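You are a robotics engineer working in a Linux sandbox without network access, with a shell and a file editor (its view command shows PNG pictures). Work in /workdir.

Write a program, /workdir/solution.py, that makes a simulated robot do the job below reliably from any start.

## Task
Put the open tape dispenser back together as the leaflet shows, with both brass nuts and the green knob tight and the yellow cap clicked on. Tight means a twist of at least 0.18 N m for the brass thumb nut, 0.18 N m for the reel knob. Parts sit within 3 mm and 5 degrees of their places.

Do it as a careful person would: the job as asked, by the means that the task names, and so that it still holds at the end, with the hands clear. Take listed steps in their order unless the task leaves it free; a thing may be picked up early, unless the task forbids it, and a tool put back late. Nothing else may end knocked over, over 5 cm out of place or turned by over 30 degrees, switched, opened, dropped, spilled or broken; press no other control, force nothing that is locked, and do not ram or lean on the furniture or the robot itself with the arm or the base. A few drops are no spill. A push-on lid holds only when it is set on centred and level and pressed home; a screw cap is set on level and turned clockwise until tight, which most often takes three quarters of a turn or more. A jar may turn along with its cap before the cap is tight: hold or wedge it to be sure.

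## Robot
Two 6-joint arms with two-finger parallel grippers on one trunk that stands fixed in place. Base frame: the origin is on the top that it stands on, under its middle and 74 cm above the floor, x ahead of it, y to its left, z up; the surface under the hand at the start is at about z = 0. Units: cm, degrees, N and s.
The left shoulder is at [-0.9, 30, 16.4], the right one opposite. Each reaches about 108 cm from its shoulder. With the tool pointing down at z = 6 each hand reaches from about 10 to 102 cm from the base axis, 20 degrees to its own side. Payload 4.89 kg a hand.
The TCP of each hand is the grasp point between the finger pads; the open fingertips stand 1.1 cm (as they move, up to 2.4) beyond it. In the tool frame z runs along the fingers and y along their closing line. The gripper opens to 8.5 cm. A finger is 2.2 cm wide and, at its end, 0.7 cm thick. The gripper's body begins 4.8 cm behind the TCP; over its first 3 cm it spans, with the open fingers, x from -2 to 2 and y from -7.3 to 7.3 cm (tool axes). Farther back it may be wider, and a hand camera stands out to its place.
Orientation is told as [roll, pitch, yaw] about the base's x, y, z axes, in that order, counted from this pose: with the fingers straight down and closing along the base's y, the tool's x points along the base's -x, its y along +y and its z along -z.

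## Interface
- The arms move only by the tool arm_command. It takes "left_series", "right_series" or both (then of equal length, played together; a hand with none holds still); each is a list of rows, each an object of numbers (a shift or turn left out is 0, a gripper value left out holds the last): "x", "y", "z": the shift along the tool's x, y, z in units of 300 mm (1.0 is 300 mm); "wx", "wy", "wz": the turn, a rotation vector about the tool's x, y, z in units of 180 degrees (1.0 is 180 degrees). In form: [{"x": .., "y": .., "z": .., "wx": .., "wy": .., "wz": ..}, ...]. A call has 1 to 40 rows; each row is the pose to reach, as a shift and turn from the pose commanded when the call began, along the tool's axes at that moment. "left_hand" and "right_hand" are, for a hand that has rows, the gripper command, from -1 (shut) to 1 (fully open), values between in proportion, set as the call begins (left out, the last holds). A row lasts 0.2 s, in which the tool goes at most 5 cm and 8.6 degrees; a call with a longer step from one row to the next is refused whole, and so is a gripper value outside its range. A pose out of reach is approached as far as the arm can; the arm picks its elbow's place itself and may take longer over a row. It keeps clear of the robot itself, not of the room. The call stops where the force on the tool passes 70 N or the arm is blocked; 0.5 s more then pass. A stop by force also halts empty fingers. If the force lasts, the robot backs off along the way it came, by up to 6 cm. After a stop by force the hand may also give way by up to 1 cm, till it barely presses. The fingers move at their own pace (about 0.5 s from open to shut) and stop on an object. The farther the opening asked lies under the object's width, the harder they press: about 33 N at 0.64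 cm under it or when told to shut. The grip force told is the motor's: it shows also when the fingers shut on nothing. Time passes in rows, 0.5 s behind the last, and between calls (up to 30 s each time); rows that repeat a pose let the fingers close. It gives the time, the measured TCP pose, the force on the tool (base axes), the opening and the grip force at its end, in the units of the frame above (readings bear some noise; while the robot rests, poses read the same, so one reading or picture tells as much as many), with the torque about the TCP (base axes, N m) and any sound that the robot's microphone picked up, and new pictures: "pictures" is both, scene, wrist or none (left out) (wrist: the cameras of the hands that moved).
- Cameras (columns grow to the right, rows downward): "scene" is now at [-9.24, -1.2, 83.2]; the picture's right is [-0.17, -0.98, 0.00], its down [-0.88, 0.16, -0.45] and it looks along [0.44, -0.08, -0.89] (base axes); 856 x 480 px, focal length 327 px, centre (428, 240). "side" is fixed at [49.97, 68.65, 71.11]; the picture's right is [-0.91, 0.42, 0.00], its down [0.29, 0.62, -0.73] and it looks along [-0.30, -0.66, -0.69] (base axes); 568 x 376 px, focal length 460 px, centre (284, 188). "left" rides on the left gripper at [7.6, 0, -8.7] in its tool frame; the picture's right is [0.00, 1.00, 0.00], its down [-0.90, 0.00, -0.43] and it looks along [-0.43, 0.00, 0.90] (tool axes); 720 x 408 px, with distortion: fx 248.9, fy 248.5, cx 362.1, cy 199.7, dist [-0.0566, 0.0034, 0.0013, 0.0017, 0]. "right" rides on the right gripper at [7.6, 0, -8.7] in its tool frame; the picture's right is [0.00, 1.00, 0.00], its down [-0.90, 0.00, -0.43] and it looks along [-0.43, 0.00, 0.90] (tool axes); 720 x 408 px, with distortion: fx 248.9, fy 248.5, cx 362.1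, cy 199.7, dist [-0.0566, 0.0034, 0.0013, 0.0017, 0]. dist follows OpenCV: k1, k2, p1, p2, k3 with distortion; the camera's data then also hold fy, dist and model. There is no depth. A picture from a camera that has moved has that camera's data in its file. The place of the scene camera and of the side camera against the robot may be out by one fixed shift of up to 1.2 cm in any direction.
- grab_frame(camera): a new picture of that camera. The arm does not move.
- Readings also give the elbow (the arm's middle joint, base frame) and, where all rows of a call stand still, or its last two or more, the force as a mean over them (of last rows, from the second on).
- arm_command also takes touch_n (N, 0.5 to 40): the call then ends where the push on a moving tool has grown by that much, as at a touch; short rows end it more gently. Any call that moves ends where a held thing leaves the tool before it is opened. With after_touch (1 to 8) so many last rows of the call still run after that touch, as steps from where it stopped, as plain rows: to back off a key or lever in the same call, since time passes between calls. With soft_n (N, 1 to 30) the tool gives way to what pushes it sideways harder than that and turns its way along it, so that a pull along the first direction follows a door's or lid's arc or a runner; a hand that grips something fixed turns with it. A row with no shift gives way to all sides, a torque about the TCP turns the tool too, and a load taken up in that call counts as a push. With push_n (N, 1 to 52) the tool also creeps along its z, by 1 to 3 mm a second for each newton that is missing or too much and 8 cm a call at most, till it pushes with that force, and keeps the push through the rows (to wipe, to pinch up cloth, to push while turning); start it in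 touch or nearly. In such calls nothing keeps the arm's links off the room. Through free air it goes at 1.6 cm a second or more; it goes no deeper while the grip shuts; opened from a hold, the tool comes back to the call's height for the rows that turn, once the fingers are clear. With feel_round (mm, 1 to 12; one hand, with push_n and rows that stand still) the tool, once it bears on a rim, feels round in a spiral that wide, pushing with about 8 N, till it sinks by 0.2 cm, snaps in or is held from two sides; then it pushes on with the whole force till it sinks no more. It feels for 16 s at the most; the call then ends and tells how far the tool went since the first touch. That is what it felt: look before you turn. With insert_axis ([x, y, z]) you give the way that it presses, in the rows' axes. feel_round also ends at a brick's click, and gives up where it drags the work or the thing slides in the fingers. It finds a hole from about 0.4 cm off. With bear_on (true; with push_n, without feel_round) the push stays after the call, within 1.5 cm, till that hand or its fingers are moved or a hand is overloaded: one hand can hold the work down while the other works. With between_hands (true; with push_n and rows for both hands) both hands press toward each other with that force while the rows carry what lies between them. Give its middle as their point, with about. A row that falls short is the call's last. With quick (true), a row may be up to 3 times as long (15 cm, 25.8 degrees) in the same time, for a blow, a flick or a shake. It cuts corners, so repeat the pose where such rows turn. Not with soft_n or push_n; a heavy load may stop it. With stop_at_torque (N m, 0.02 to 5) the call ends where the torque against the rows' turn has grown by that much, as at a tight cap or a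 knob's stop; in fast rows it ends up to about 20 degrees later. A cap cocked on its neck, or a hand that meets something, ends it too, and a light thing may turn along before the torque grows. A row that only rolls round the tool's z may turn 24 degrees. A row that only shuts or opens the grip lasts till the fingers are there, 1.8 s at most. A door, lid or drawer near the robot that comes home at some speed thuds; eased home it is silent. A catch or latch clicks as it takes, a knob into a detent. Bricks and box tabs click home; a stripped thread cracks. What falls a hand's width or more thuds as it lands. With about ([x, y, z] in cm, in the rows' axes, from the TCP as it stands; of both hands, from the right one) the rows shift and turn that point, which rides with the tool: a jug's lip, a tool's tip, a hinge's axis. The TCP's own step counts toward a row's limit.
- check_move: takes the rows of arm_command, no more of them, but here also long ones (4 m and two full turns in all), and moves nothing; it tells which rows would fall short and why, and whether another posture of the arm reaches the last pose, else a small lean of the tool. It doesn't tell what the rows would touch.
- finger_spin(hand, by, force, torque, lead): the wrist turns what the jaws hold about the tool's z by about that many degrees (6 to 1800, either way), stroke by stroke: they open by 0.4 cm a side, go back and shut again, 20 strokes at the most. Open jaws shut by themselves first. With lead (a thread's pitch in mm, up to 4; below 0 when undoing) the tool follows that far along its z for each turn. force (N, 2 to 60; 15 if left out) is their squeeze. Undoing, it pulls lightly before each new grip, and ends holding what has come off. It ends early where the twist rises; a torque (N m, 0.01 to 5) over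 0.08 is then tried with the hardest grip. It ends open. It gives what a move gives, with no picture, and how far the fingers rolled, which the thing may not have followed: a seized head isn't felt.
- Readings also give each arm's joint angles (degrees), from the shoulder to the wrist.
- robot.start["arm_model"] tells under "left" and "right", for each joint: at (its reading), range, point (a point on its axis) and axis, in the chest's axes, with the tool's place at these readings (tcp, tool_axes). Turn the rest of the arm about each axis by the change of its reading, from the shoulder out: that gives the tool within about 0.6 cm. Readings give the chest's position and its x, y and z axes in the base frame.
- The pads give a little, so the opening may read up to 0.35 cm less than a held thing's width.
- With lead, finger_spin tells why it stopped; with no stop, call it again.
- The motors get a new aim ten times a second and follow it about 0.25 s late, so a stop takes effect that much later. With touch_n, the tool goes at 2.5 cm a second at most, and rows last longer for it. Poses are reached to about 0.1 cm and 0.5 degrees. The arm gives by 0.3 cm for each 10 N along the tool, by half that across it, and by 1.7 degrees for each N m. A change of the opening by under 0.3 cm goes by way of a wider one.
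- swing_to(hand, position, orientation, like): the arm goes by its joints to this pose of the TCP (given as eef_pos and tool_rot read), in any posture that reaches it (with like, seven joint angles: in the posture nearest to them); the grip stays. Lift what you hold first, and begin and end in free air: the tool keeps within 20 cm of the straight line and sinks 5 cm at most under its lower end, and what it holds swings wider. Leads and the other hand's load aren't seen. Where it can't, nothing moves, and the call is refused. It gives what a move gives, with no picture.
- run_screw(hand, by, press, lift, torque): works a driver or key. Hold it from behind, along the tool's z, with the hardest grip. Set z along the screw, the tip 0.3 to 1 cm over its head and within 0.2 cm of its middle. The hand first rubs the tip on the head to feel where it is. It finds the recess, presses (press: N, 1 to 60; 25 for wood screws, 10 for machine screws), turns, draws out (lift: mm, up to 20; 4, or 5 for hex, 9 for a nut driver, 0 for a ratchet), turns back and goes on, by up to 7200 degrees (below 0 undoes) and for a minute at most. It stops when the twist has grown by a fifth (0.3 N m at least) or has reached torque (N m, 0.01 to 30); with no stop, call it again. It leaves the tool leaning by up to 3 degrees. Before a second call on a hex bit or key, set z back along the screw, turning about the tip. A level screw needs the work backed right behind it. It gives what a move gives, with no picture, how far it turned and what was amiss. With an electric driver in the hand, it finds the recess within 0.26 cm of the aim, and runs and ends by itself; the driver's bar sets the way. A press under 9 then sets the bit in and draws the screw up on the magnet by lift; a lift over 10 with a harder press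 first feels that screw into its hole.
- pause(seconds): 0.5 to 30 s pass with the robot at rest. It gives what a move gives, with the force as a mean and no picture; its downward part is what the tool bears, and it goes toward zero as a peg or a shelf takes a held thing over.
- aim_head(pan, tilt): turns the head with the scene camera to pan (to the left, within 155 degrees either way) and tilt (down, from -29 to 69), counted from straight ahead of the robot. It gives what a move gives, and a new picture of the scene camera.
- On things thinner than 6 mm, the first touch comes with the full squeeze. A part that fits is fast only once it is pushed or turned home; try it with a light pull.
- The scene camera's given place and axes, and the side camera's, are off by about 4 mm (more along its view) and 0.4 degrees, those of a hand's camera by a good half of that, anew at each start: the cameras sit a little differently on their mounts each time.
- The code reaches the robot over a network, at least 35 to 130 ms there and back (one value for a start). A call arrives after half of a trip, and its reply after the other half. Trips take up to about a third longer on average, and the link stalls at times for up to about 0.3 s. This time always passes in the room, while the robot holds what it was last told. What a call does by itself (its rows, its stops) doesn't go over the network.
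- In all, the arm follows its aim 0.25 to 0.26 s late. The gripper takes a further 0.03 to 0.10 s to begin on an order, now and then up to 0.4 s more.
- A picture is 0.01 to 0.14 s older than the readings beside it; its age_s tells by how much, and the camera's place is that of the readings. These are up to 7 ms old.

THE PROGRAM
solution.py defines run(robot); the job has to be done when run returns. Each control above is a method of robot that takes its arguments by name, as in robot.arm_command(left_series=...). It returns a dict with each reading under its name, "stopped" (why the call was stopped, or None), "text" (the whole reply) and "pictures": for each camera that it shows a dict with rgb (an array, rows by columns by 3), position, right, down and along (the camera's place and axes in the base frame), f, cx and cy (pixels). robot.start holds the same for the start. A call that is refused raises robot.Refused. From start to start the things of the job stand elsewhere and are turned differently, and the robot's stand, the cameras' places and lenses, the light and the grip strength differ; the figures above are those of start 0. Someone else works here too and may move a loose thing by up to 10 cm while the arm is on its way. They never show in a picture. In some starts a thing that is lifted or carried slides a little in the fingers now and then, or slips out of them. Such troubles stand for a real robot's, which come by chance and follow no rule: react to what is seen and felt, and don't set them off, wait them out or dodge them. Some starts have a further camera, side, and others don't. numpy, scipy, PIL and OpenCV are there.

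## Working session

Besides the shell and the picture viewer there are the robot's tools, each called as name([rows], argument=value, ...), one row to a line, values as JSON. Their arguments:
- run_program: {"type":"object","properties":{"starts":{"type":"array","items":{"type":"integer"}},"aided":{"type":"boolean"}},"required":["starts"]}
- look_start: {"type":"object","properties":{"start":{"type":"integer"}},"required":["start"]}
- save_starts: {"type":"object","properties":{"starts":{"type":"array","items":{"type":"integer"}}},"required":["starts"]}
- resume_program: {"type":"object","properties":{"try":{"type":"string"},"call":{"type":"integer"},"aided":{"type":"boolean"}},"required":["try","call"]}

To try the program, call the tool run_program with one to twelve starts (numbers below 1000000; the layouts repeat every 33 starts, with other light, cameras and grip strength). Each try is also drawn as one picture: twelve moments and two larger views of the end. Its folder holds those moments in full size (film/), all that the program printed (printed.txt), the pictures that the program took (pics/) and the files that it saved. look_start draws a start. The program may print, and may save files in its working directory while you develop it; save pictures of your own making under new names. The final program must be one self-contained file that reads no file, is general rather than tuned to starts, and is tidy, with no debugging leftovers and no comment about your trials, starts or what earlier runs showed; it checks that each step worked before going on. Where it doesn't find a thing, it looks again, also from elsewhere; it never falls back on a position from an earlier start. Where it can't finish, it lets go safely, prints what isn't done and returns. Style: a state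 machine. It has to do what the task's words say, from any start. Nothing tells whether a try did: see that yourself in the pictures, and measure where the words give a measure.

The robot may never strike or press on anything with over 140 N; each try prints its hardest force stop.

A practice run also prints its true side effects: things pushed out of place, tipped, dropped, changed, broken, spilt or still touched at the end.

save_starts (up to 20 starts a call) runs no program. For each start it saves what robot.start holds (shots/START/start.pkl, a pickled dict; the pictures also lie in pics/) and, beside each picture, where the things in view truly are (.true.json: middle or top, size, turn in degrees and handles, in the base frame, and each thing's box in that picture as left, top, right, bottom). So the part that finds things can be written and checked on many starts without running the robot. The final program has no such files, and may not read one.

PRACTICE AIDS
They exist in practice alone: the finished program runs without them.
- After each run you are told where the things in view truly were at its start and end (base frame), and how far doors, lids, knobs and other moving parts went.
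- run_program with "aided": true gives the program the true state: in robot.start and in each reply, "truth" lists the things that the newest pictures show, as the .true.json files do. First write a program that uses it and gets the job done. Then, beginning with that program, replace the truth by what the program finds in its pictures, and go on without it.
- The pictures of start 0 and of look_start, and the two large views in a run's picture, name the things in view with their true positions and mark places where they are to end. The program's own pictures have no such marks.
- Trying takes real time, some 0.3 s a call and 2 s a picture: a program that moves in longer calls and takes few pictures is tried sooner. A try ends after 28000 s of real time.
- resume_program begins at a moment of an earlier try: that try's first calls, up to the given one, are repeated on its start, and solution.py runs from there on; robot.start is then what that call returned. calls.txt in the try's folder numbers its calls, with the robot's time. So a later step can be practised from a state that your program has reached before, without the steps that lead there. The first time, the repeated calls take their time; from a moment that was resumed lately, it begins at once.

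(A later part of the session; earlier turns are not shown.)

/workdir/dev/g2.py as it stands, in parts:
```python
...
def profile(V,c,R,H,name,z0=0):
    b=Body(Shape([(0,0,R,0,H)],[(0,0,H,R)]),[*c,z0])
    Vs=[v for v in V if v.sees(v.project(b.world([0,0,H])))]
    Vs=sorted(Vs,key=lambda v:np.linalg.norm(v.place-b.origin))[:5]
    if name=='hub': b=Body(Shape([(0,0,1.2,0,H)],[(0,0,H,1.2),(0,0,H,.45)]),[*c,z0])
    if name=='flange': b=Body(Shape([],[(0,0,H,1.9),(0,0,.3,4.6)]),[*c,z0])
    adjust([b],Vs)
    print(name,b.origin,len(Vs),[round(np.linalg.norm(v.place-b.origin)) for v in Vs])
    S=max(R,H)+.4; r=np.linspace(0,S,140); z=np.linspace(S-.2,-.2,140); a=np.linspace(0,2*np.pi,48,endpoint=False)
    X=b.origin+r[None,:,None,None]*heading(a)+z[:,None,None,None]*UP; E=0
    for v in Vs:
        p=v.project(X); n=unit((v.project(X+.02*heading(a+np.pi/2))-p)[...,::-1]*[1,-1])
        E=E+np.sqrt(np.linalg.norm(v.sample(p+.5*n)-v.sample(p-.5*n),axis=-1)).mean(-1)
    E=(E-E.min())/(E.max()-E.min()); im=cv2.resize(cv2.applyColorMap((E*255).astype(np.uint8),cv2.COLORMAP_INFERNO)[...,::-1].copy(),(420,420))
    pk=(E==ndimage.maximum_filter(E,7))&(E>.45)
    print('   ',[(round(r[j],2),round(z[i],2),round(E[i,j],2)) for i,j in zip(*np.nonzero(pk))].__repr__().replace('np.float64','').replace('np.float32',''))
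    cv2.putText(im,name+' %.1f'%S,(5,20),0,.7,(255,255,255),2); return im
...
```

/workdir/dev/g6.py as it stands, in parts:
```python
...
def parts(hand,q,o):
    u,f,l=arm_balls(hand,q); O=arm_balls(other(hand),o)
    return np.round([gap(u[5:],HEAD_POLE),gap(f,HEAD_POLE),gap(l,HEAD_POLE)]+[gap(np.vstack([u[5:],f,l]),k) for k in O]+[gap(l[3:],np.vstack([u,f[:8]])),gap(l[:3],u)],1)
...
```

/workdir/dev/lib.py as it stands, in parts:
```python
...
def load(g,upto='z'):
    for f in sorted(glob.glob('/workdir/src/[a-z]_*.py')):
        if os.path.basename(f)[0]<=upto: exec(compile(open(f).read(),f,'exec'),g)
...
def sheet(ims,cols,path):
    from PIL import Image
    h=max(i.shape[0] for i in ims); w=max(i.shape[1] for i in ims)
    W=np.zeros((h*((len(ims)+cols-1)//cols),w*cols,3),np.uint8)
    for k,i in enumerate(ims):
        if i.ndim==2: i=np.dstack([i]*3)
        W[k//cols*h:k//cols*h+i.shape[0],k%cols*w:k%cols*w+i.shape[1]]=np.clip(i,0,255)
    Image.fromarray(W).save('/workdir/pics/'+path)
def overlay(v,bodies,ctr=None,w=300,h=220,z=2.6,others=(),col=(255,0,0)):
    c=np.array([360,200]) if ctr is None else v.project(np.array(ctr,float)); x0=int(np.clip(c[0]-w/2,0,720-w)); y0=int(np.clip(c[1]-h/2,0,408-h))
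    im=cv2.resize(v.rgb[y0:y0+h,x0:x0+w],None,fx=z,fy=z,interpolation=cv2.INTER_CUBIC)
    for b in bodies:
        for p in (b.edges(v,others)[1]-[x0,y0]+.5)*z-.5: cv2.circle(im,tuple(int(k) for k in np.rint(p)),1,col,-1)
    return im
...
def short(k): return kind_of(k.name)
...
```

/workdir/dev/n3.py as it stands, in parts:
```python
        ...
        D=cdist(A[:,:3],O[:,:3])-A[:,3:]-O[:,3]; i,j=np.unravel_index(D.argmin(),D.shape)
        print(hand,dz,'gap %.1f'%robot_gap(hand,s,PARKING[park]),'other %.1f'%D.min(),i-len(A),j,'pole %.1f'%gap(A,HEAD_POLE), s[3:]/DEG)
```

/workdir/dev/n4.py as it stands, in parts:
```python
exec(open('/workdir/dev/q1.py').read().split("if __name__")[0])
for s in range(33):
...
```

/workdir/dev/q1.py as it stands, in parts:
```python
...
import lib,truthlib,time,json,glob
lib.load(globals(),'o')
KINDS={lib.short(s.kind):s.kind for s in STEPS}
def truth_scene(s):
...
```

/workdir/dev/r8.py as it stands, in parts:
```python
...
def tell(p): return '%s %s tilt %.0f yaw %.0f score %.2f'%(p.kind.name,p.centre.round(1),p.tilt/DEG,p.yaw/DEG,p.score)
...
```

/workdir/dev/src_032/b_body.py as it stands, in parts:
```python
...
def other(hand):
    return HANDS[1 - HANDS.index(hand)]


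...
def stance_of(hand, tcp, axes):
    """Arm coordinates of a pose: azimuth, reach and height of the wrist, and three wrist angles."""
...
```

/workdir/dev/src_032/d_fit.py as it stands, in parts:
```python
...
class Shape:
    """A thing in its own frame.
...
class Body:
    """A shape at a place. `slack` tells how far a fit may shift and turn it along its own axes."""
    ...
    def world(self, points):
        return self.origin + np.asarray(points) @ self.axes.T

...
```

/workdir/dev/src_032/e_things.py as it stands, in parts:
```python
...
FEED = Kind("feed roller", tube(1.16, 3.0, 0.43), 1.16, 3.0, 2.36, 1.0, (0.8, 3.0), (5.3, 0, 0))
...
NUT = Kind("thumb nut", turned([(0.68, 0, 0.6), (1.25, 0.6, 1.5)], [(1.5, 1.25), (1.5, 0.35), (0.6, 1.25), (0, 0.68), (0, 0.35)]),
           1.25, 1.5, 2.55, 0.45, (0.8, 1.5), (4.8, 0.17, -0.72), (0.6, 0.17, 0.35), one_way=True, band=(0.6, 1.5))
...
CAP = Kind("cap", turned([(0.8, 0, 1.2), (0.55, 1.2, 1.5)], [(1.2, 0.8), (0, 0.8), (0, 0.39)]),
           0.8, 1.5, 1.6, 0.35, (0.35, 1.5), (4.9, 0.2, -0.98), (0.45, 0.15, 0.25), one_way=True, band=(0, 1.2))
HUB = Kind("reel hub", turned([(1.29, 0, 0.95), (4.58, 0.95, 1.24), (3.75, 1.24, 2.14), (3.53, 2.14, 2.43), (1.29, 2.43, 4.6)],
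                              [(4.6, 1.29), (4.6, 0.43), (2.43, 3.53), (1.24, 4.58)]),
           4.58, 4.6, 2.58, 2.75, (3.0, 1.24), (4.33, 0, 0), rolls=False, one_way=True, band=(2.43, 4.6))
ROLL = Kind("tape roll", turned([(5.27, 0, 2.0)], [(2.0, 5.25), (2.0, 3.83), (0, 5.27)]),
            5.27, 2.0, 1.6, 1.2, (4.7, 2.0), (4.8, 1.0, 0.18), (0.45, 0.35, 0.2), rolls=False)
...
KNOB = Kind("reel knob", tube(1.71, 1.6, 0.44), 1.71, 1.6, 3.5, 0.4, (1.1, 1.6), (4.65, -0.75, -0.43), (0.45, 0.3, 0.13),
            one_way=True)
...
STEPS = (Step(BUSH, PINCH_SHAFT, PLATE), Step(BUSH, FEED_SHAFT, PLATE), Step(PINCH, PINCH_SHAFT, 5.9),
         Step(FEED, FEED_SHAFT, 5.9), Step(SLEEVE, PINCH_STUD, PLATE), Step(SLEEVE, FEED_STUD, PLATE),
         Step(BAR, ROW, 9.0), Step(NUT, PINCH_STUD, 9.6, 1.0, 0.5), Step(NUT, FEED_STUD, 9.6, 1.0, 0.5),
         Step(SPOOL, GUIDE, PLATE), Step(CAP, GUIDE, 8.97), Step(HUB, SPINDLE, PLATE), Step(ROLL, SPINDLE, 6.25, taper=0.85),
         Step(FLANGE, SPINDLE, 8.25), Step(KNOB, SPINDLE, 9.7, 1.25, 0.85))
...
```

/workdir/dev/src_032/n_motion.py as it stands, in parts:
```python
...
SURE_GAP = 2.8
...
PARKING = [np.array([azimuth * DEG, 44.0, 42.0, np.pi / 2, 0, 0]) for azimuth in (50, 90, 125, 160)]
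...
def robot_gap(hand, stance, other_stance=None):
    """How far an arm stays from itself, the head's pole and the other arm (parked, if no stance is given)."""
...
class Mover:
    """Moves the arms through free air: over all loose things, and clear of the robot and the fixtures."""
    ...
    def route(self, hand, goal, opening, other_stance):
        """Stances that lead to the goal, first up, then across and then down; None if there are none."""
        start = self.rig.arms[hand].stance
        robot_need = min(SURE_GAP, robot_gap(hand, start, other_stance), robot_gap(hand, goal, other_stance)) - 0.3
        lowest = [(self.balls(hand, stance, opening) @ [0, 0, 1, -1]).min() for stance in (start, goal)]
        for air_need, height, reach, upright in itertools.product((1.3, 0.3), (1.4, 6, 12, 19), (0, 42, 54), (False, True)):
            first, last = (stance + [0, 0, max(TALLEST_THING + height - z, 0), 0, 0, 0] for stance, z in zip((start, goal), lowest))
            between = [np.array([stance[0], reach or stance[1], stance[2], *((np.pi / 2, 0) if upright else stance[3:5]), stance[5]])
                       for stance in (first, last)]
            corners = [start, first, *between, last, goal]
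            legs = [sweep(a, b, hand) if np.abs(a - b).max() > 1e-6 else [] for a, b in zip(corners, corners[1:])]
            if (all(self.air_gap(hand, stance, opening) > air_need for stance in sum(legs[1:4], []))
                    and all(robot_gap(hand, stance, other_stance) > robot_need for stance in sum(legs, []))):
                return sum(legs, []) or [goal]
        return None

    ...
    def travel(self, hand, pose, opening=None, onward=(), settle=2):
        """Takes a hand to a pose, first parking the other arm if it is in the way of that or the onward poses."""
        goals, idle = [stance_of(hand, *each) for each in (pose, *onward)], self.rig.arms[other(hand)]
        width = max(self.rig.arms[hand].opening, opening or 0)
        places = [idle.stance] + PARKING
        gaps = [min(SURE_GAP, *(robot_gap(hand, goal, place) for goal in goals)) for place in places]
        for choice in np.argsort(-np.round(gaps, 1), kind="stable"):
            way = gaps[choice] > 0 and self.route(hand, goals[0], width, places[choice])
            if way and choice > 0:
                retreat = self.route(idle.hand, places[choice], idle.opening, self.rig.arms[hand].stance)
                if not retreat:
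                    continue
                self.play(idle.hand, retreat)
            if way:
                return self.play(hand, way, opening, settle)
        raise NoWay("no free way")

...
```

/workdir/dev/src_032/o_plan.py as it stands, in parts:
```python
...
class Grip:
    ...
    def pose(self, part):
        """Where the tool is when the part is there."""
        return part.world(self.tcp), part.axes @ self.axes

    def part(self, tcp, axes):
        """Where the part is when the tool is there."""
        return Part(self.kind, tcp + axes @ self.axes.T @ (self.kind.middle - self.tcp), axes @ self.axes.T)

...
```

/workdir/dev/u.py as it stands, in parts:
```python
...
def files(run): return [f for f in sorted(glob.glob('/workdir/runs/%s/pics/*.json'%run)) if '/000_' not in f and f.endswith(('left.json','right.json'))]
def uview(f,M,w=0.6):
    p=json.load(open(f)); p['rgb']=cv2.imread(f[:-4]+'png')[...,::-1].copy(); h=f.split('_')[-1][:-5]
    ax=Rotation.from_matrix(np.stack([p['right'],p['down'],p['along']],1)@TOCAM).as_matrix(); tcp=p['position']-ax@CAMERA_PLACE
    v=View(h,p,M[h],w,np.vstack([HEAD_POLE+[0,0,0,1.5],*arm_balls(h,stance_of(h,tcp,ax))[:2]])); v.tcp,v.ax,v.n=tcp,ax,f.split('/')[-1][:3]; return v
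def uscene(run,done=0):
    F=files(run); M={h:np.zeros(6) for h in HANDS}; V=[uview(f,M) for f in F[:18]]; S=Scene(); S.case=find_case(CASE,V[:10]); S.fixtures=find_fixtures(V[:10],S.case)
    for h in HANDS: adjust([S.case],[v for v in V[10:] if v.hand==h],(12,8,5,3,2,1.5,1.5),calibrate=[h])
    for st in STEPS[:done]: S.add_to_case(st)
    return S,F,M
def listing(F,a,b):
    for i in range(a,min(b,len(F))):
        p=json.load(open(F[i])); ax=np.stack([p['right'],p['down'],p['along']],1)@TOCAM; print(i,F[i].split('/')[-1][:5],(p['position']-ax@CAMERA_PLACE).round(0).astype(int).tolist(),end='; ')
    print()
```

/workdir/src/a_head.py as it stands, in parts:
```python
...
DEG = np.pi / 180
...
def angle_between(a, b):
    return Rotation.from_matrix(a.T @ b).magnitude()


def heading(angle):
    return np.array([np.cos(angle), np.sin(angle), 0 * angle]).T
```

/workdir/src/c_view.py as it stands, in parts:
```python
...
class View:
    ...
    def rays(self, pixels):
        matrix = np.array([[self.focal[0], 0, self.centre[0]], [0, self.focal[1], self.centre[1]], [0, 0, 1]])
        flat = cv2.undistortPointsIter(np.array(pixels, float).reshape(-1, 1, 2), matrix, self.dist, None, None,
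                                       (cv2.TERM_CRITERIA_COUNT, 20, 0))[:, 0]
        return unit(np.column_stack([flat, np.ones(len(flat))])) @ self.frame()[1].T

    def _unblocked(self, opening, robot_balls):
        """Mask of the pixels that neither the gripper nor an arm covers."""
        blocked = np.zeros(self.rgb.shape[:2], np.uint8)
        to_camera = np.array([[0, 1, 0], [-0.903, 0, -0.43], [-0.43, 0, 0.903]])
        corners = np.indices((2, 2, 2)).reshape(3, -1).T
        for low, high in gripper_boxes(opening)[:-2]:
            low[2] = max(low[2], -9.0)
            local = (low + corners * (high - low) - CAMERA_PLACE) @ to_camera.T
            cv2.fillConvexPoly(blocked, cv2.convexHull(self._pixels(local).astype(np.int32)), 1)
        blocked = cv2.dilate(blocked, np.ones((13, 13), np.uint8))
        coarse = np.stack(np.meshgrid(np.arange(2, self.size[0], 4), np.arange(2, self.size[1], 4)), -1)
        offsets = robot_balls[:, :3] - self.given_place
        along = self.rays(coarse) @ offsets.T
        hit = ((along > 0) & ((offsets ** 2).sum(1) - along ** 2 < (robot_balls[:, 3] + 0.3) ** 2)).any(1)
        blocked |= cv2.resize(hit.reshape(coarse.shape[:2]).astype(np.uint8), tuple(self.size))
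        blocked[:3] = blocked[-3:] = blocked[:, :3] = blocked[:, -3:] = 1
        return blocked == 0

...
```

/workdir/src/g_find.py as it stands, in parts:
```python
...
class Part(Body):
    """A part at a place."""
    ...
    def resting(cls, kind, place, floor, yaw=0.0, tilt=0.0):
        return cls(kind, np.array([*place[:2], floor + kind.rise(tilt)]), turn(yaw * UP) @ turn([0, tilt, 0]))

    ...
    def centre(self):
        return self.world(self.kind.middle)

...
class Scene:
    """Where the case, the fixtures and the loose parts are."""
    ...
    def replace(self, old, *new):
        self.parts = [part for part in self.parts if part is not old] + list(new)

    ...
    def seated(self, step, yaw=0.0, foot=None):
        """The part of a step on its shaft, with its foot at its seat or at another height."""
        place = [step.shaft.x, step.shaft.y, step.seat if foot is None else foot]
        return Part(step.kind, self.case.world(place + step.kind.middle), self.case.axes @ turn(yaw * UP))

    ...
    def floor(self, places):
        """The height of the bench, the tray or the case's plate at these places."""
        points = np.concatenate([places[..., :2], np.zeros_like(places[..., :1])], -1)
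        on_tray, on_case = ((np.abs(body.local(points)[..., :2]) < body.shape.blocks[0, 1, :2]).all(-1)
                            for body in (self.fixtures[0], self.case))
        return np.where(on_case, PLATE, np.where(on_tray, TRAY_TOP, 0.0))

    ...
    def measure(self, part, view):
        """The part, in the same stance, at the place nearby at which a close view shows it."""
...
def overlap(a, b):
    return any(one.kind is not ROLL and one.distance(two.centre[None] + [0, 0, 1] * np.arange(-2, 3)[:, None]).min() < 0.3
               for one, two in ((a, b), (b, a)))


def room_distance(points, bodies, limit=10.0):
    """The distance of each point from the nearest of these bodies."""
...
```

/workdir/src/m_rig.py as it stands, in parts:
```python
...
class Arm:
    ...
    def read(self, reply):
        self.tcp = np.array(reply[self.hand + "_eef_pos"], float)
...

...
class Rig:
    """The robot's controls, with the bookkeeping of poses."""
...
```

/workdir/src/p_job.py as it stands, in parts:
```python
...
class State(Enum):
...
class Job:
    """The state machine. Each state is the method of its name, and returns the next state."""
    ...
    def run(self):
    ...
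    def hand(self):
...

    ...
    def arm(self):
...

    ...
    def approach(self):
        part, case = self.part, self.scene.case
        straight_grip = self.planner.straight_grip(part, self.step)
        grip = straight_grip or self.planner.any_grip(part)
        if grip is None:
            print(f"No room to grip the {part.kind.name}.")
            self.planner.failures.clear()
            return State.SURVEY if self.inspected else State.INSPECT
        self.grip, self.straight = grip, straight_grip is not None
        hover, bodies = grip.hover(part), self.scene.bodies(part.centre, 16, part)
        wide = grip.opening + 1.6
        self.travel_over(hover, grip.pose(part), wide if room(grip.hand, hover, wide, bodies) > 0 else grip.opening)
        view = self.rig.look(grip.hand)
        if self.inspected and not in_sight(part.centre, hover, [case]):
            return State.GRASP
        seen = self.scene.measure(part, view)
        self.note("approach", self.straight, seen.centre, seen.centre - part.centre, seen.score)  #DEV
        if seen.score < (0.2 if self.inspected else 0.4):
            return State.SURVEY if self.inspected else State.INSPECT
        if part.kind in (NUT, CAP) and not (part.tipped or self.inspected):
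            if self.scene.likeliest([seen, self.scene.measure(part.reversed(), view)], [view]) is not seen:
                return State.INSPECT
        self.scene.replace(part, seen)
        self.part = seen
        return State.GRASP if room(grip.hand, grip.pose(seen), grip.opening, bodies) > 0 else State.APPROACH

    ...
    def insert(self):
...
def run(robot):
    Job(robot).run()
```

```bash
cd /workdir && cat dev/fake.py; echo ------; cat dev/lib.py; echo -----; cat dev/r3.py; echo ----; cat dev/c5.py; echo ---; cat dev/c2.py; echo ---; cat dev/c6.py; echo; echo ---; cat dev/c8.py; cat truthlib.py; ls runs | tail -40; diff -r src dev/src_032 && echo same
```

```text
"""kinematic stand-in: checks that routes exist (no pictures)"""
import sys; sys.path[:0]=['/workdir/dev','/workdir']
import lib,pickle,truthlib,time
lib.load(globals(),'n')
class FakeRig(Rig):
    def follow(self,paths,openings=None,**k):
        for h,p in paths.items():
            A=self.arms[h]; A.aim=p[-1]; A.tcp,A.axes=p[-1]
            if openings and openings.get(h) is not None: A.opening=openings[h]
        self.rows=getattr(self,'rows',0)+max(map(len,paths.values()))+3
        return {'complete':True}
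    def look(self,h): return 1
class R: pass
def fake(s):
    r=R(); r.start=pickle.load(open(f'/workdir/shots/{s}/start.pkl','rb')); return FakeRig(r)
if __name__=='__main__':
  exec(open('/workdir/dev/t13.py').read())
  for s in range(33):
    t=time.time(); rig=fake(s); mv=Mover(rig,[UNSEEN]); mv.draw_in(); o=[]
    for h in HANDS:
        m=MIRROR[h][1]
        for x,y,z,yaw,tilt in SURVEY: o.append(mv.peek(h,[(np.array([x,y*m,z]),tool_axes(yaw*m*DEG,tilt*DEG))],0.6) or 0)
    c=[t for t in truthlib.things(s) if 'case' in t['name']][0]['centre']; mv.fixtures=[Body(LEAFLET,[45 if s==19 else 53,0,0])]
    for h in HANDS[::-1]:
        for yaw,tilt in ((165,-15),(75,20),(-15,-15),(-95,10)) if h=='right' else ((-165,-15),(-75,20),(15,-15),(95,10)):
            o.append(mv.peek(h,eye_poses(np.array([*c[:2],7]),19,yaw*DEG,tilt*DEG),0.6) or 0)
    print(s,''.join(map(str,o)),rig.rows//5,round(time.time()-t,1),end=' | ')
------
import glob,os
def load(g,upto='z'):
    for f in sorted(glob.glob('/workdir/src/[a-z]_*.py')):
        if os.path.basename(f)[0]<=upto: exec(compile(open(f).read(),f,'exec'),g)
import pickle, cv2, numpy as np
np.set_printoptions(suppress=True,precision=3,linewidth=200)
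def getview(g,f,mounts=None):
    d=pickle.load(open(f,'rb')); p=dict(d['pic']); p['rgb']=cv2.imdecode(p['rgb'],1)
    hand=d['hand']; B=[g['HEAD_POLE']+[0,0,0,1.5]]
    for h,(tcp,axes,w,aim) in d['arms'].items():
        b=g['arm_balls'](h,g['stance_of'](h,tcp,axes)); B+=list(b if h!=hand else b[:2])
    v=g['View'](hand,p,d['mount'].copy() if mounts is None else mounts[hand],d['arms'][hand][2],np.vstack(B))
    v.truth=d['truth']; v.arm=d['arms'][hand]; v.rec=d
    return v
def sheet(ims,cols,path):
    from PIL import Image
    h=max(i.shape[0] for i in ims); w=max(i.shape[1] for i in ims)
    W=np.zeros((h*((len(ims)+cols-1)//cols),w*cols,3),np.uint8)
    for k,i in enumerate(ims):
        if i.ndim==2: i=np.dstack([i]*3)
        W[k//cols*h:k//cols*h+i.shape[0],k%cols*w:k%cols*w+i.shape[1]]=np.clip(i,0,255)
    Image.fromarray(W).save('/workdir/pics/'+path)
def overlay(v,bodies,ctr=None,w=300,h=220,z=2.6,others=(),col=(255,0,0)):
    c=np.array([360,200]) if ctr is None else v.project(np.array(ctr,float)); x0=int(np.clip(c[0]-w/2,0,720-w)); y0=int(np.clip(c[1]-h/2,0,408-h))
    im=cv2.resize(v.rgb[y0:y0+h,x0:x0+w],None,fx=z,fy=z,interpolation=cv2.INTER_CUBIC)
    for b in bodies:
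        for p in (b.edges(v,others)[1]-[x0,y0]+.5)*z-.5: cv2.circle(im,tuple(int(k) for k in np.rint(p)),1,col,-1)
    return im
KEY={'bush':'bush','nut':'nut','bar':'bar','spool':'spool','case':'case','sleeve':'sleeve','flange':'flange','hub':'hub','knob':'knob','cap':'cap','roll':'roll'}
def kind_of(name):
    w=name.split()
    return 'feed' if 'feed' in w else 'pinch' if 'pinch' in w else KEY.get(w[-1])
def truth_of(views):
    out={}
    for v in views:
        for t in v.truth or []:
            k=kind_of(t['name'])
            if k and abs(t['centre'][1])<64 and not any(k==o[0] and np.linalg.norm(np.subtract(o[1],t['centre']))<.6 for o in out): out[(k,tuple(t['centre']))]=dict(t,kind=k)
    return list(out.values())
def survey(g,run):
    F=sorted(glob.glob('/workdir/runs/%s/v*.pkl'%run))[:18]; M={h:np.zeros(6) for h in g['HANDS']}
    V=[getview(g,f,M) for f in F]; c=g['find_case'](g['CASE'],V[:10]); fx=g['find_fixtures'](V[:10],c)
    for h in g['HANDS']: g['adjust']([c],[v for v in V[10:] if v.hand==h],(12,8,5,3,2,1.5,1.5),calibrate=[h])
    return V,c,fx
def cached(g,run):
    p='/workdir/runs/%s/cache.pkl'%run
    if not os.path.exists(p):
        V,c,fx=survey(g,run); pickle.dump(dict(M={v.hand:v.mount for v in V},B=[(b.origin,b.axes,b.shape.blocks) for b in [c]+fx]),open(p,'wb'))
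    d=pickle.load(open(p,'rb')); V=[getview(g,f,d['M']) for f in sorted(glob.glob('/workdir/runs/%s/v*.pkl'%run))[:18]]
    B=[g['Body'](g[n] if n else g['Shape'](blocks=bl),o,a,g['FLAT_SLACK']) for n,(o,a,bl) in zip(('CASE','TRAY','LEAFLET',None),d['B'])]
    return V,B[0],B[1:]

def short(k): return kind_of(k.name)
def scene(g,run):
    V,c,fx=cached(g,run); S=g['Scene'](); S.case,S.fixtures=c,fx; p='/workdir/runs/%s/parts.pkl'%run; K={short(s.kind):s.kind for s in g['STEPS']}
    if not os.path.exists(p):
        S.find_parts([s.kind for s in g['STEPS']],V[:10]); pickle.dump([(short(q.kind),q.centre,q.axes) for q in S.parts],open(p,'wb'))
    S.parts=[g['Part'](K[k],c_,a) for k,c_,a in pickle.load(open(p,'rb'))]
    return S,V
-----
import sys,re; sys.path.insert(0,'/workdir/dev')
from lib import *
load(globals())
def surveys(run):
    L=open('/workdir/runs/%s/log.txt'%run).read().split('\n'); out=[]; cur=None
    for l in L:
        if l.startswith('##'):
            cur=[] if 'SURVEY' in l else None
            if cur is not None: out.append(cur)
            elif out and len(out[-1]) and not isinstance(out[-1][-1],str): out[-1].append('s%04d'%int(l.split()[1]))
        elif l.startswith('view') and cur is not None: cur.append(int(l.split()[1]))
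    return [o for o in out if o and isinstance(o[-1],str)]
if __name__=='__main__':
  for run in sys.argv[1:]:
    for k,s in enumerate(surveys(run)[:2]):
        d=pickle.load(open('/workdir/runs/%s/%s.pkl'%(run,s[-1]),'rb'))
        V=[getview(globals(),'/workdir/runs/%s/v%03d.pkl'%(run,i)) for i in s[:-1][:10]]
        case=Body(CASE,*d['case'],FLAT_SLACK); plan=Plan(V,TRAY_TOP/2); yaws=np.arange(-21,22,1.5)*DEG
        score,yaw=plan.match(LEAFLET,0,yaws)
        B=[Body(LEAFLET,[*GRID[c],0],turn(yaw[c]*UP),FLAT_SLACK) for c in peaks(score,1.5,10)]
        if k: B.append(Body(LEAFLET,best.origin,best.axes,FLAT_SLACK))
        for b in B: adjust([b],V,(6,4,2.5,1.5),[case])
        sc=[likeness(b,V,[case]) for b in B]; o=np.argsort(sc)[::-1]
        if not k: best=B[o[0]]
        print(run,k,' '.join('%d[%.0f %.0f %.0f°]%.2f'%(i,*B[i].origin[:2],np.degrees(np.arctan2(B[i].axes[1,0],B[i].axes[0,0])),sc[i]) for i in o[:4]),flush=True)
----
import sys; sys.path.insert(0,'/workdir/dev')
from r8 import *
for run,s,sets in (('031_start90',336,[[97]]),('031_start82',287,[[78],range(78,83)]),('031_start81',297,[[74]])):
    S,d=scene_at(run,s); S.parts=[p for p in S.parts if p.kind is not ROLL]
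    for idx in sets:
        t=time.time(); q=S.on_shaft(STEPS[12],views(run,idx)); print(run,tell(q),q.origin[2].round(2),round(time.time()-t,1))
    P=Planner(S); g=P.straight_grip(q,STEPS[12]) or P.any_grip(q); print(g and (g.hand,g.pose(q)[0],g.pose(q)[1][:,2],g.opening,np.array(g.resting_tilts())/DEG, P.resting_place(g,q)[0]))
run='031_start82'
for sv in surveys(run)[1:3]:
    S,d=scene_at(run,int(sv[-1][1:])); S.find_parts([s.kind for s in STEPS[-d['left']:]],views(run,sv[:-1])); print([tell(p) for p in S.parts])
---
import sys,re,glob; sys.path.insert(0,'/workdir/dev')
from r8 import *
from multiprocessing import Pool
def one(run):
    out=[]; L=open('/workdir/runs/%s/log.txt'%run).read().split('\n'); cur=None; blocks=[]
    for l in L:
        if l.startswith('##'):
            w=l.split(); cur=[int(w[1]),w[3],[]]; blocks.append(cur)
        elif l.startswith('view') and cur: cur[2].append(int(l.split()[1]))
    for i,(s,name,idx) in enumerate(blocks):
        if name=='CHECK' and idx and i+1<len(blocks) and blocks[i+1][1]=='CHOOSE':
            S,d=scene_at(run,blocks[i+1][0]); k=15-d['left']-1
            V=views(run,idx)
            S.case.shape=CASE
            for st in STEPS[:k]: S.add_to_case(st)
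            for v in V:
                p=S.on_shaft(STEPS[k],[v]); out.append((1,k,p.score,likeness(p,[v],[S.case]),p.origin[2]-STEPS[k].seat,run))
            if k<14:
                S.add_to_case(STEPS[k])
                for v in V:
                    p=S.on_shaft(STEPS[k+1],[v]); out.append((0,k+1,p.score,likeness(p,[v],[S.case]),p.origin[2]-STEPS[k+1].seat,run))
    return out
R=[r.split('/')[-1] for r in glob.glob('/workdir/runs/030_*')+glob.glob('/workdir/runs/027_*')]
O=sum(Pool(8).map(one,R),[])
for k in range(15):
    P=[o for o in O if o[:2]==(1,k)]; N=[o for o in O if o[:2]==(0,k)]
    print(k,STEPS[k].kind.name,'pos',np.sort([o[2] for o in P])[:5].round(2),'h',np.sort([o[4] for o in P])[-3:].round(1),'neg',[(round(o[2],2),round(o[4],1)) for o in sorted(N,key=lambda o:-o[2])[:4]])
---
import sys; sys.path.insert(0,'/workdir/dev')
from r8 import *
exec(open('/workdir/dev/r1.py').read().split("if __name__")[0].replace('load(globals())',''))
run='031_start97'; S,d=scene_at(run,81); _,M,case,fx=state(run,81,27); P=Planner(S)
part=[p for p in S.parts if p.kind is PINCH][0]; print(tell(part)); A=M.rig.arms
print({h:a.stance for h,a in A.items()})
for i in range(7):
    g=P.straight_grip(part,STEPS[2]) or P.any_grip(part); hv=g.hover(part); h=g.hand
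    goals=[stance_of(h,*e) for e in (hv,g.pose(part))]; idle=A[other(h)]
    print(h,goals[0],[round(min(robot_gap(h,q,pl) for q in goals),1) for pl in [idle.stance]+PARKING],[round(robot_gap(h,goals[0]+[0,0,z,0,0,0]),1) for z in (0,4,8,12,16)],
      [bool(M.route(h,goals[0],5.4,pl)) for pl in [idle.stance]+PARKING],[bool(M.route(idle.hand,pl,idle.opening,A[h].stance)) for pl in PARKING])
    P.failures.append((h,g.pose(part)))

---
import sys,re,glob; sys.path.insert(0,'/workdir/dev')
from r8 import *
import lib
from multiprocessing import Pool
cv2.setNumThreads(1)
def one(run):
    sv=surveys(run)[0]; S,d=scene_at(run,int(sv[-1][1:]))
    V=[getview(globals(),'/workdir/runs/%s/v%03d.pkl'%(run,i),d['mounts']) for i in sv[:10]]; T=[t for t in lib.truth_of(V) if t['kind']!='case']
    S.find_parts([s.kind for s in STEPS],V)
    miss=[(t['kind'],t['centre']) for t in T if not any(lib.short(p.kind)==t['kind'] and np.linalg.norm(p.centre-t['centre'])<0.8 for p in S.parts)]
    return run,len(T),len(S.parts),miss
for o in Pool(2).map(one,sorted(r.split('/')[-1] for r in glob.glob('/workdir/runs/03[01]_*'))):
    if o[3] or o[2]!=15: print(o)
import json,glob
def things(s):
    T={}
    for f in glob.glob(f'/workdir/shots/{s}/pics/*.true.json'):
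        for t in json.load(open(f))['things']:
            T[(t['name'],tuple(t['centre']))]=t
    return [T[k] for k in sorted(T)]
027_start26
027_start30
028_start17
028_start18
028_start26
029_start18
029_start19
029_start26
030_start34
030_start39
030_start45
030_start53
030_start58
030_start61
030_start62
030_start92
031_start70
031_start74
031_start79
031_start80
031_start81
031_start82
031_start88
031_start89
031_start90
031_start93
031_start97
031_start98
032_start101
032_start102
032_start104
032_start105
032_start106
032_start108
032_start109
032_start110
032_start115
032_start117
032_start123
032_start99
same
```

```bash
cd /workdir && cat runs/032_start99/printed.txt | head -30; tail -30 runs/032_start99/calls.txt | cut -c1-300; cat dev/sum.py; df -h /workdir | tail -1
```

```text
No way in align: no free way
No way in set_down: no free way
No way in set_down: no free way
No way in set_down: no free way
No way in set_down: no free way
No way in set_down: no free way
No way in set_down: no free way
No way in set_down: no free way
No way in set_down: no free way
No way in set_down: no free way
No way in set_down: no free way
No way in set_down: no free spot
No way in set_down: no free way
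No way in set_down: no free way
No way in set_down: no free way
No way in set_down: no free way
No way in set_down: no free way
Giving up: set_down was tried too often.
Not done: reel knob on the spindle
333 930.1 s grab_frame
334 931.2 s arm_command
335 932.6 s arm_command
336 933.6 s arm_command
337 934.5 s arm_command
338 936.1 s arm_command
339 936.1 s grab_frame
340 939.4 s arm_command
341 939.5 s grab_frame
342 941.1 s arm_command
343 942.1 s arm_command
344 943.0 s arm_command
345 944.7 s arm_command
346 948.7 s arm_command
347 950.3 s arm_command
348 951.6 s arm_command
349 951.7 s grab_frame
350 958.1 s arm_command
351 966.0 s arm_command
352 966.1 s grab_frame
353 967.1 s arm_command
354 968.7 s arm_command
355 969.6 s arm_command
356 970.6 s arm_command
357 972.1 s arm_command
358 972.2 s grab_frame
359 1003.1 s arm_command
360 1004.7 s arm_command
361 1006.2 s arm_command
362 1009.6 s arm_command
import sys,re
# one line per step that was not plain
for run in sys.argv[1:]:
    L=open('runs/%s/log.txt'%run).read().split('\n'); steps=[]; cur=None; last=None
    for l in L:
        if l.startswith('##'):
            w=l.split(); name=' '.join(w[4:]).split(' on ')[0]+('*' if 'feed-side' in l or ('bush' in l and 'feed' in l) else '')
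            if name!=last: cur=[name,w[2]]; steps.append(cur); last=name
            cur.append(w[3][:3] if w[3]!='INSPECT' else 'INSP')
        elif l and not l.startswith((' ','#','view')): cur.append('<'+l[:70]+'>')
    plain=('CHO APP GRA ALI INS CHE','CHO APP GRA ALI INS TIG CHE','SUR CHO APP GRA ALI INS CHE','CHO FIN <The dispenser is put together.>')
    print(run,steps[-1][1]+'s','DONE' if 'put together' in ' '.join(L[-5:]) else 'NOT DONE')
    for s in steps:
        t=' '.join(s[2:])
        if t not in plain: print('    ',s[0],s[1],t.replace('CHO APP GRA ALI INS CHE','..').replace('APP GRA ALI INS CHE','..').replace('APP GRA ALI INS TIG CHE','..')[:330])
/dev/vda        252G  4.3G   77G   6% /
```

```bash
cd /workdir && cat > dev/fake.py <<'EOF'
"""kinematic stand-in: runs the whole state machine without pictures, on shuffled layouts"""
import sys,os; os.environ['OMP_NUM_THREADS']=os.environ['OPENBLAS_NUM_THREADS']='1'; sys.path[:0]=['/workdir/dev','/workdir']
import pickle,time,traceback
exec(open('/workdir/dev/q1.py').read().split("if __name__")[0])
OUT=[]; _p=print
def print(*a): OUT.append(' '.join(map(str,a)))
class Refused(Exception): pass
class Rob: Refused=Refused
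J=[None]; TRUE=[None]
def follow(self,paths,openings=None,**k):
    for h,p in paths.items():
        A=self.arms[h]
        for a,b in zip([A.aim]+p,p):
            assert np.linalg.norm(a[0]-b[0])<5.0 and angle_between(a[1],b[1])<8.6*DEG,'step'
        worst=min(robot_gap(h,stance_of(h,*q),self.arms[other(h)].stance) for q in p[::2]+p[-1:])
        if worst<1.0 and len(paths)==1: print('gap %.1f'%worst)
        A.aim=p[-1]; A.tcp,A.axes=p[-1]
        if openings and openings.get(h) is not None: A.opening=openings[h] if openings[h]>0 else J[0].part.kind.width
    self.rows=getattr(self,'rows',0)+max(map(len,paths.values()))+3
    return {'complete':True}
Rig.follow=follow; Rig.look=lambda s,h:1; Rig.call=lambda s,c,**a:{'text':'stopped: rose to the torque'}
find_case=lambda *a:TRUE[0].case; find_fixtures=lambda *a:TRUE[0].fixtures; adjust=lambda *a,**k:None; likeness=lambda *a:1
def same(p): q=Part(p.kind,p.centre,p.axes); q.score=0.8; return q
def fp(s,kinds,views):
    if not s.parts: s.parts=[same(p) for p in TRUE[0].parts]
Scene.find_parts=fp; Scene.recognise=lambda s,*a,**k:same(J[0].part); Scene.measure=lambda s,p,v:same(p); Scene.likeliest=lambda s,p,v:p[0]
def on_shaft(s,step,views): p=s.seated(step); p.score=0.8*J[0].placed; return p
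Scene.on_shaft=on_shaft; Job.refit_case=lambda *a:True; Job.refit_grip=lambda *a:None
def note(s,*a):
    if isinstance(a[0],State): OUT.append((a[0].name,len(s.steps),s.part and (lib.short(s.part.kind),s.part.centre.round(1).tolist(),round(s.part.tilt/DEG)),s.grip and s.grip.hand[0]))
Job.note=note
FEET=Body(Shape([(6,42,7.5,0,20),(6,-42,7.5,0,20),(0,0,4,0,10)]),np.zeros(3))
def shuffle(S,rng,tip):
    for i,p in enumerate(S.parts):
        for _ in range(100):
            dropped=rng.random()<tip
            if dropped: k=rng.random(); c=(p.centre*k+S.case.origin*(1-k))[:2]+rng.uniform(0,12)*heading(rng.uniform(0,7))[:2]
            else: c=p.centre[:2]+rng.uniform(4,10)*heading(rng.uniform(0,7))[:2]
            tilt=p.tilt if not dropped else rng.choice([0,90,90,180] if p.kind in (NUT,CAP) else [0,90,90] if p.kind.rolls else [0,135] if p.kind is HUB and HUB135 else [0])*DEG
            fl=float(S.floor(c)); q=Part.resting(p.kind,c,fl,rng.uniform(0,7) if dropped else p.yaw,tilt)
            pts=q.world(q.shape.points); pts[:,2]=np.maximum(pts[:,2],fl+0.3)
            if c[0]>2 and room_distance(pts,[S.case,FEET,*S.fixtures]+[o for o in S.parts if o is not p]).min()>0.15 and not any(overlap(q,o) or (ROLL in (o.kind,q.kind) and np.linalg.norm((o.centre-q.centre)[:2])<5) for o in S.parts if o is not p):
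                S.parts[i]=q; break
HUB135=HUB.shape.posts[0,2]>2
def make(n,tip):
    S=truth_scene(n%33)[0]; rng=np.random.default_rng(n)
    for k in set(s.kind for s in STEPS):
        while sum(p.kind is k for p in S.parts)<sum(s.kind is k for s in STEPS): S.parts.append(Part.resting(k,np.array([25,rng.choice([-30,30])]),0))
    S.parts.sort(key=lambda p:p.kind.name)
    if tip>=0: shuffle(S,rng,tip)
    TRUE[0]=S; r=Rob(); r.start=pickle.load(open(f'/workdir/shots/{n%33}/start.pkl','rb')); J[0]=Job(r); J[0].rig.cap_clicked=True; return J[0]
def one(a):
    n,tip=a; t=time.time(); OUT.clear(); job=make(n,tip)
    try: job.run()
    except Exception: print('EXC '+traceback.format_exc()[-500:])
    msgs=[]; last=None
    for o in OUT:
        if isinstance(o,tuple): last=o
        elif 'put together' not in o: msgs.append('%s@%s'%(o[:600 if 'EXC' in o else 34],last[:1]+last[2:]))
    C=Counter(msgs); return '%d %ds %d states '%(n,time.time()-t,sum(isinstance(o,tuple) for o in OUT))+''.join('\n    %dx %s'%(c,m.replace("'",'')) for m,c in C.items())
if __name__=='__main__':
    from multiprocessing import Pool
    for o in Pool(2).imap(one,[(n,float(sys.argv[3])) for n in range(int(sys.argv[1]),int(sys.argv[2]))]): _p(o,flush=True)
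EOF
cat > dev/f1.py <<'EOF'
exec(open('/workdir/dev/fake.py').read().rsplit("if __name__",1)[0])
job=make(99,-1); S=TRUE[0]
_p([(lib.short(p.kind),p.centre.round()) for p in S.parts if p.kind is KNOB],S.case.origin)
t=time.time(); job.run(); _p(OUT[-12:],time.time()-t)
EOF
python dev/f1.py; python - <<'EOF'
import sys; sys.path.insert(0,'/workdir/dev')
from u import *
F=files('032_start99'); listing(F,len(F)-10,len(F))
EOF
```

```text
82 355_r [33, -16, 17]; 83 361_r [33, -16, 16]; 84 363_r [33, -49, 8]; 85 368_r [33, -49, 3]; 86 374_r [36, -50, 8]; 87 381_r [36, -50, 3]; 88 383_r [35, -20, 16]; 89 391_r [35, -20, 16]; 90 394_l [22, -43, 8]; 91 400_l [22, -43, 3]; Traceback (most recent call last):
  File "/workdir/dev/f1.py", line 1, in <module>
    exec(open('/workdir/dev/fake.py').read().rsplit("if __name__",1)[0])
    ~~~~^^^^^^^^^^^^^^^^^^^^^^^^^^^^^^^^^^^^^^^^^^^^^^^^^^^^^^^^^^^^^^^^
  File "<string>", line 28, in <module>
NameError: name 'Job' is not defined. Did you mean: 'Rob'?
```

```bash
cd /workdir && sed -i "s/lib.load(globals(),'o')/lib.load(globals())/" dev/q1.py && cat > dev/f1.py <<'EOF'
exec(open('/workdir/dev/fake.py').read().rsplit("if __name__",1)[0])
job=make(99,-1); S=TRUE[0]
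_p([(lib.short(p.kind),p.centre.round()) for p in S.parts if p.kind is KNOB],S.case.origin)
S.parts=[p for p in S.parts if p.kind is not KNOB]+[Part.resting(KNOB,np.array([22.,-43]),0)]
t=time.time(); job.run(); _p(OUT[-12:],time.time()-t)
EOF
python dev/f1.py
```

```text
[('knob', array([ 22., -43.,   1.]))] [ 34.  -14.5   0. ]
[('CHOOSE', 1, ('flange', [35.1, -19.6, 9.0], 0), 'r'), ('APPROACH', 1, ('knob', [22.0, -43.0, 0.8], 0), 'r'), ('GRASP', 1, ('knob', [22.0, -43.0, 0.8], 0), 'l'), ('ALIGN', 1, ('knob', [22.0, -43.0, 0.8], 0), 'l'), 'gap -9.9', 'gap -9.9', ('INSERT', 1, ('knob', [22.0, -43.0, 0.8], 0), 'l'), ('TIGHTEN', 1, ('knob', [22.0, -43.0, 0.8], 0), 'l'), ('CHECK', 1, ('knob', [22.0, -43.0, 0.8], 0), 'l'), ('CHOOSE', 0, ('knob', [35.1, -19.6, 10.5], 0), 'l'), ('FINISH', 0, ('knob', [35.1, -19.6, 10.5], 0), 'l'), 'The dispenser is put together.'] 11.624325275421143
```

```bash
cd /workdir && cat > dev/f1.py <<'EOF'
exec(open('/workdir/dev/fake.py').read().rsplit("if __name__",1)[0])
job=make(99,-1); S=TRUE[0]
tr=Mover.travel
def travel(self,hand,pose,opening=None,onward=(),settle=2):
    if len(job.steps)==1:
        goals=[stance_of(hand,*e) for e in (pose,*onward)]; A=self.rig.arms; idle=A[other(hand)]; pl=[idle.stance]+PARKING
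        _p(hand,'from',A[hand].stance,'to',goals[0],'idle',idle.stance)
        _p('  goal gaps',[round(min(robot_gap(hand,g,p) for g in goals),1) for p in pl],'start gaps',[round(robot_gap(hand,A[hand].stance,p),1) for p in pl],[bool(self.route(hand,goals[0],4,p)) for p in pl],[bool(self.route(idle.hand,p,4,A[hand].stance)) for p in pl])
    return tr(self,hand,pose,opening,onward,settle)
Mover.travel=travel
t=time.time(); job.run(); _p(OUT[-12:],time.time()-t)
EOF
python dev/f1.py | sed 's/np.float64//g'
```

```text
left from [ 0.873 44.    42.     1.571 -0.     0.   ] to [-1.229 85.357 15.7    1.571  0.    -0.917] idle [-0.285 34.263 23.7    1.571  0.     0.075]
  goal gaps [(-4.0), (-6.7), (-10.1), (-4.4), (2.4)] start gaps [(14.6), (14.6), (14.6), (14.6), (14.6)] [False, False, True, True, True] [True, True, True, True, True]
left from [-1.229 85.357 10.528  1.571  0.    -0.917] to [-0.932 66.792 23.628  1.571  0.     0.356] idle [ 2.793 44.    42.     1.571 -0.     0.   ]
  goal gaps [(15.2), (8.5), (13.1), (15.2), (15.2)] start gaps [(3.4), (-6.7), (-9.7), (-2.6), (3.4)] [False, True, True, False, False] [True, False, True, True, True]
[('CHOOSE', 1, ('flange', [35.1, -19.6, 9.0], 0), 'r'), ('APPROACH', 1, ('knob', [22.0, -42.9, 0.8], 0), 'r'), ('GRASP', 1, ('knob', [22.0, -42.9, 0.8], 0), 'l'), ('ALIGN', 1, ('knob', [22.0, -42.9, 0.8], 0), 'l'), 'gap -9.9', 'gap -9.9', ('INSERT', 1, ('knob', [22.0, -42.9, 0.8], 0), 'l'), ('TIGHTEN', 1, ('knob', [22.0, -42.9, 0.8], 0), 'l'), ('CHECK', 1, ('knob', [22.0, -42.9, 0.8], 0), 'l'), ('CHOOSE', 0, ('knob', [35.1, -19.6, 10.5], 0), 'l'), ('FINISH', 0, ('knob', [35.1, -19.6, 10.5], 0), 'l'), 'The dispenser is put together.'] 17.605531215667725
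```

```bash
cd /workdir && python - <<'EOF'
import re
def sub(f,a,b):
    s=open('src/'+f).read(); assert s.count(a)==1,(f,a,s.count(a)); open('src/'+f,'w').write(s.replace(a,b))
# route
sub('n_motion.py','''        robot_need = min(SURE_GAP, robot_gap(hand, start, other_stance), robot_gap(hand, goal, other_stance)) - 0.3
''','''        at_ends = min(SURE_GAP, robot_gap(hand, start, other_stance), robot_gap(hand, goal, other_stance))
        needs = (1.3, at_ends - 0.3), (0.3, at_ends - 1.2)
''')
sub('n_motion.py','''for air_need, height, reach, upright in itertools.product((1.3, 0.3), (1.4, 6, 12, 19), (0, 42, 54), (False, True)):''',
'''for (air_need, robot_need), height, reach, upright in itertools.product(needs, (1.4, 6, 12, 19), (0, 42, 54), (False, True)):''')
sub('n_motion.py','''        goals, idle = [stance_of(hand, *each) for each in (pose, *onward)], self.rig.arms[other(hand)]
        width = max(self.rig.arms[hand].opening, opening or 0)
        places = [idle.stance] + PARKING
''','''        arm, idle = self.rig.arms[hand], self.rig.arms[other(hand)]
        goals, width = [stance_of(hand, *each) for each in (pose, *onward)], max(arm.opening, opening or 0)
        places = [idle.stance] + [place for place in PARKING if robot_gap(idle.hand, place, arm.stance) > 2]
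''')
sub('n_motion.py','idle.opening, self.rig.arms[hand].stance)','idle.opening, arm.stance)')
# mask
sub('c_view.py','''        offsets = robot_balls[:, :3] - self.given_place
        along = self.rays(coarse) @ offsets.T
        hit = ((along > 0) & ((offsets ** 2).sum(1) - along ** 2 < (robot_balls[:, 3] + 0.3) ** 2)).any(1)
''','''        offsets, rays = robot_balls[:, :3] - self.given_place, self.rays(coarse)
        along = rays @ offsets.T
        half_chord = np.sqrt(np.maximum((robot_balls[:, 3] + 0.3) ** 2 + along ** 2 - (offsets ** 2).sum(1), 0))
        entry_height = self.given_place[2] + (along - half_chord) * rays[:, 2:]
        hit = ((along > 0) & (half_chord > 0) & (entry_height > 4)).any(1)
''')
sub('p_job.py','''        if seen.score < (0.2 if self.inspected else 0.4):
            return State.SURVEY if self.inspected else State.INSPECT
''','''        if seen.score < (0.2 if self.inspected else 0.4):
            if self.inspected:
                self.planner.failures.append((self.hand, grip.pose(part), 40 * DEG))
            return State.INSPECT
''')
EOF
cat > dev/u2.py <<'EOF'
import sys; sys.path.insert(0,'/workdir/dev')
from u import *
S,F,M=uscene('032_start104',3); listing(F,28,42); ims=[]
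p=Part.resting(FEED,np.array([17.7,45.1]),0)
for i in (34,39):
    v=uview(F[i],M,5.3); q=S.measure(p,v); print(tell(q)); im=lib.overlay(v,[q],None,720,408,1); im[~v.clear]//=2; ims.append(im)
lib.sheet(ims,2,'a.png')
EOF
python dev/u2.py
```

```text
28 102_r [34, 0, 14]; 29 104_r [28, 0, 15]; 30 108_r [26, 41, 8]; 31 115_r [26, 41, 4]; 32 117_r [29, -1, 16]; 33 124_r [28, -1, 16]; 34 128_l [19, 45, 7]; 35 130_l [22, 40, 10]; 36 133_l [23, 44, 11]; 37 135_l [23, 49, 9]; 38 137_l [20, 44, 12]; 39 140_l [19, 45, 8]; 40 144_l [28, 14, 28]; 41 146_l [34, 17, 32]; 
feed roller [17.8 45.2  1.5] tilt 0 yaw -0 score 0.40
feed roller [17.8 45.2  1.5] tilt 0 yaw -0 score 0.49
```

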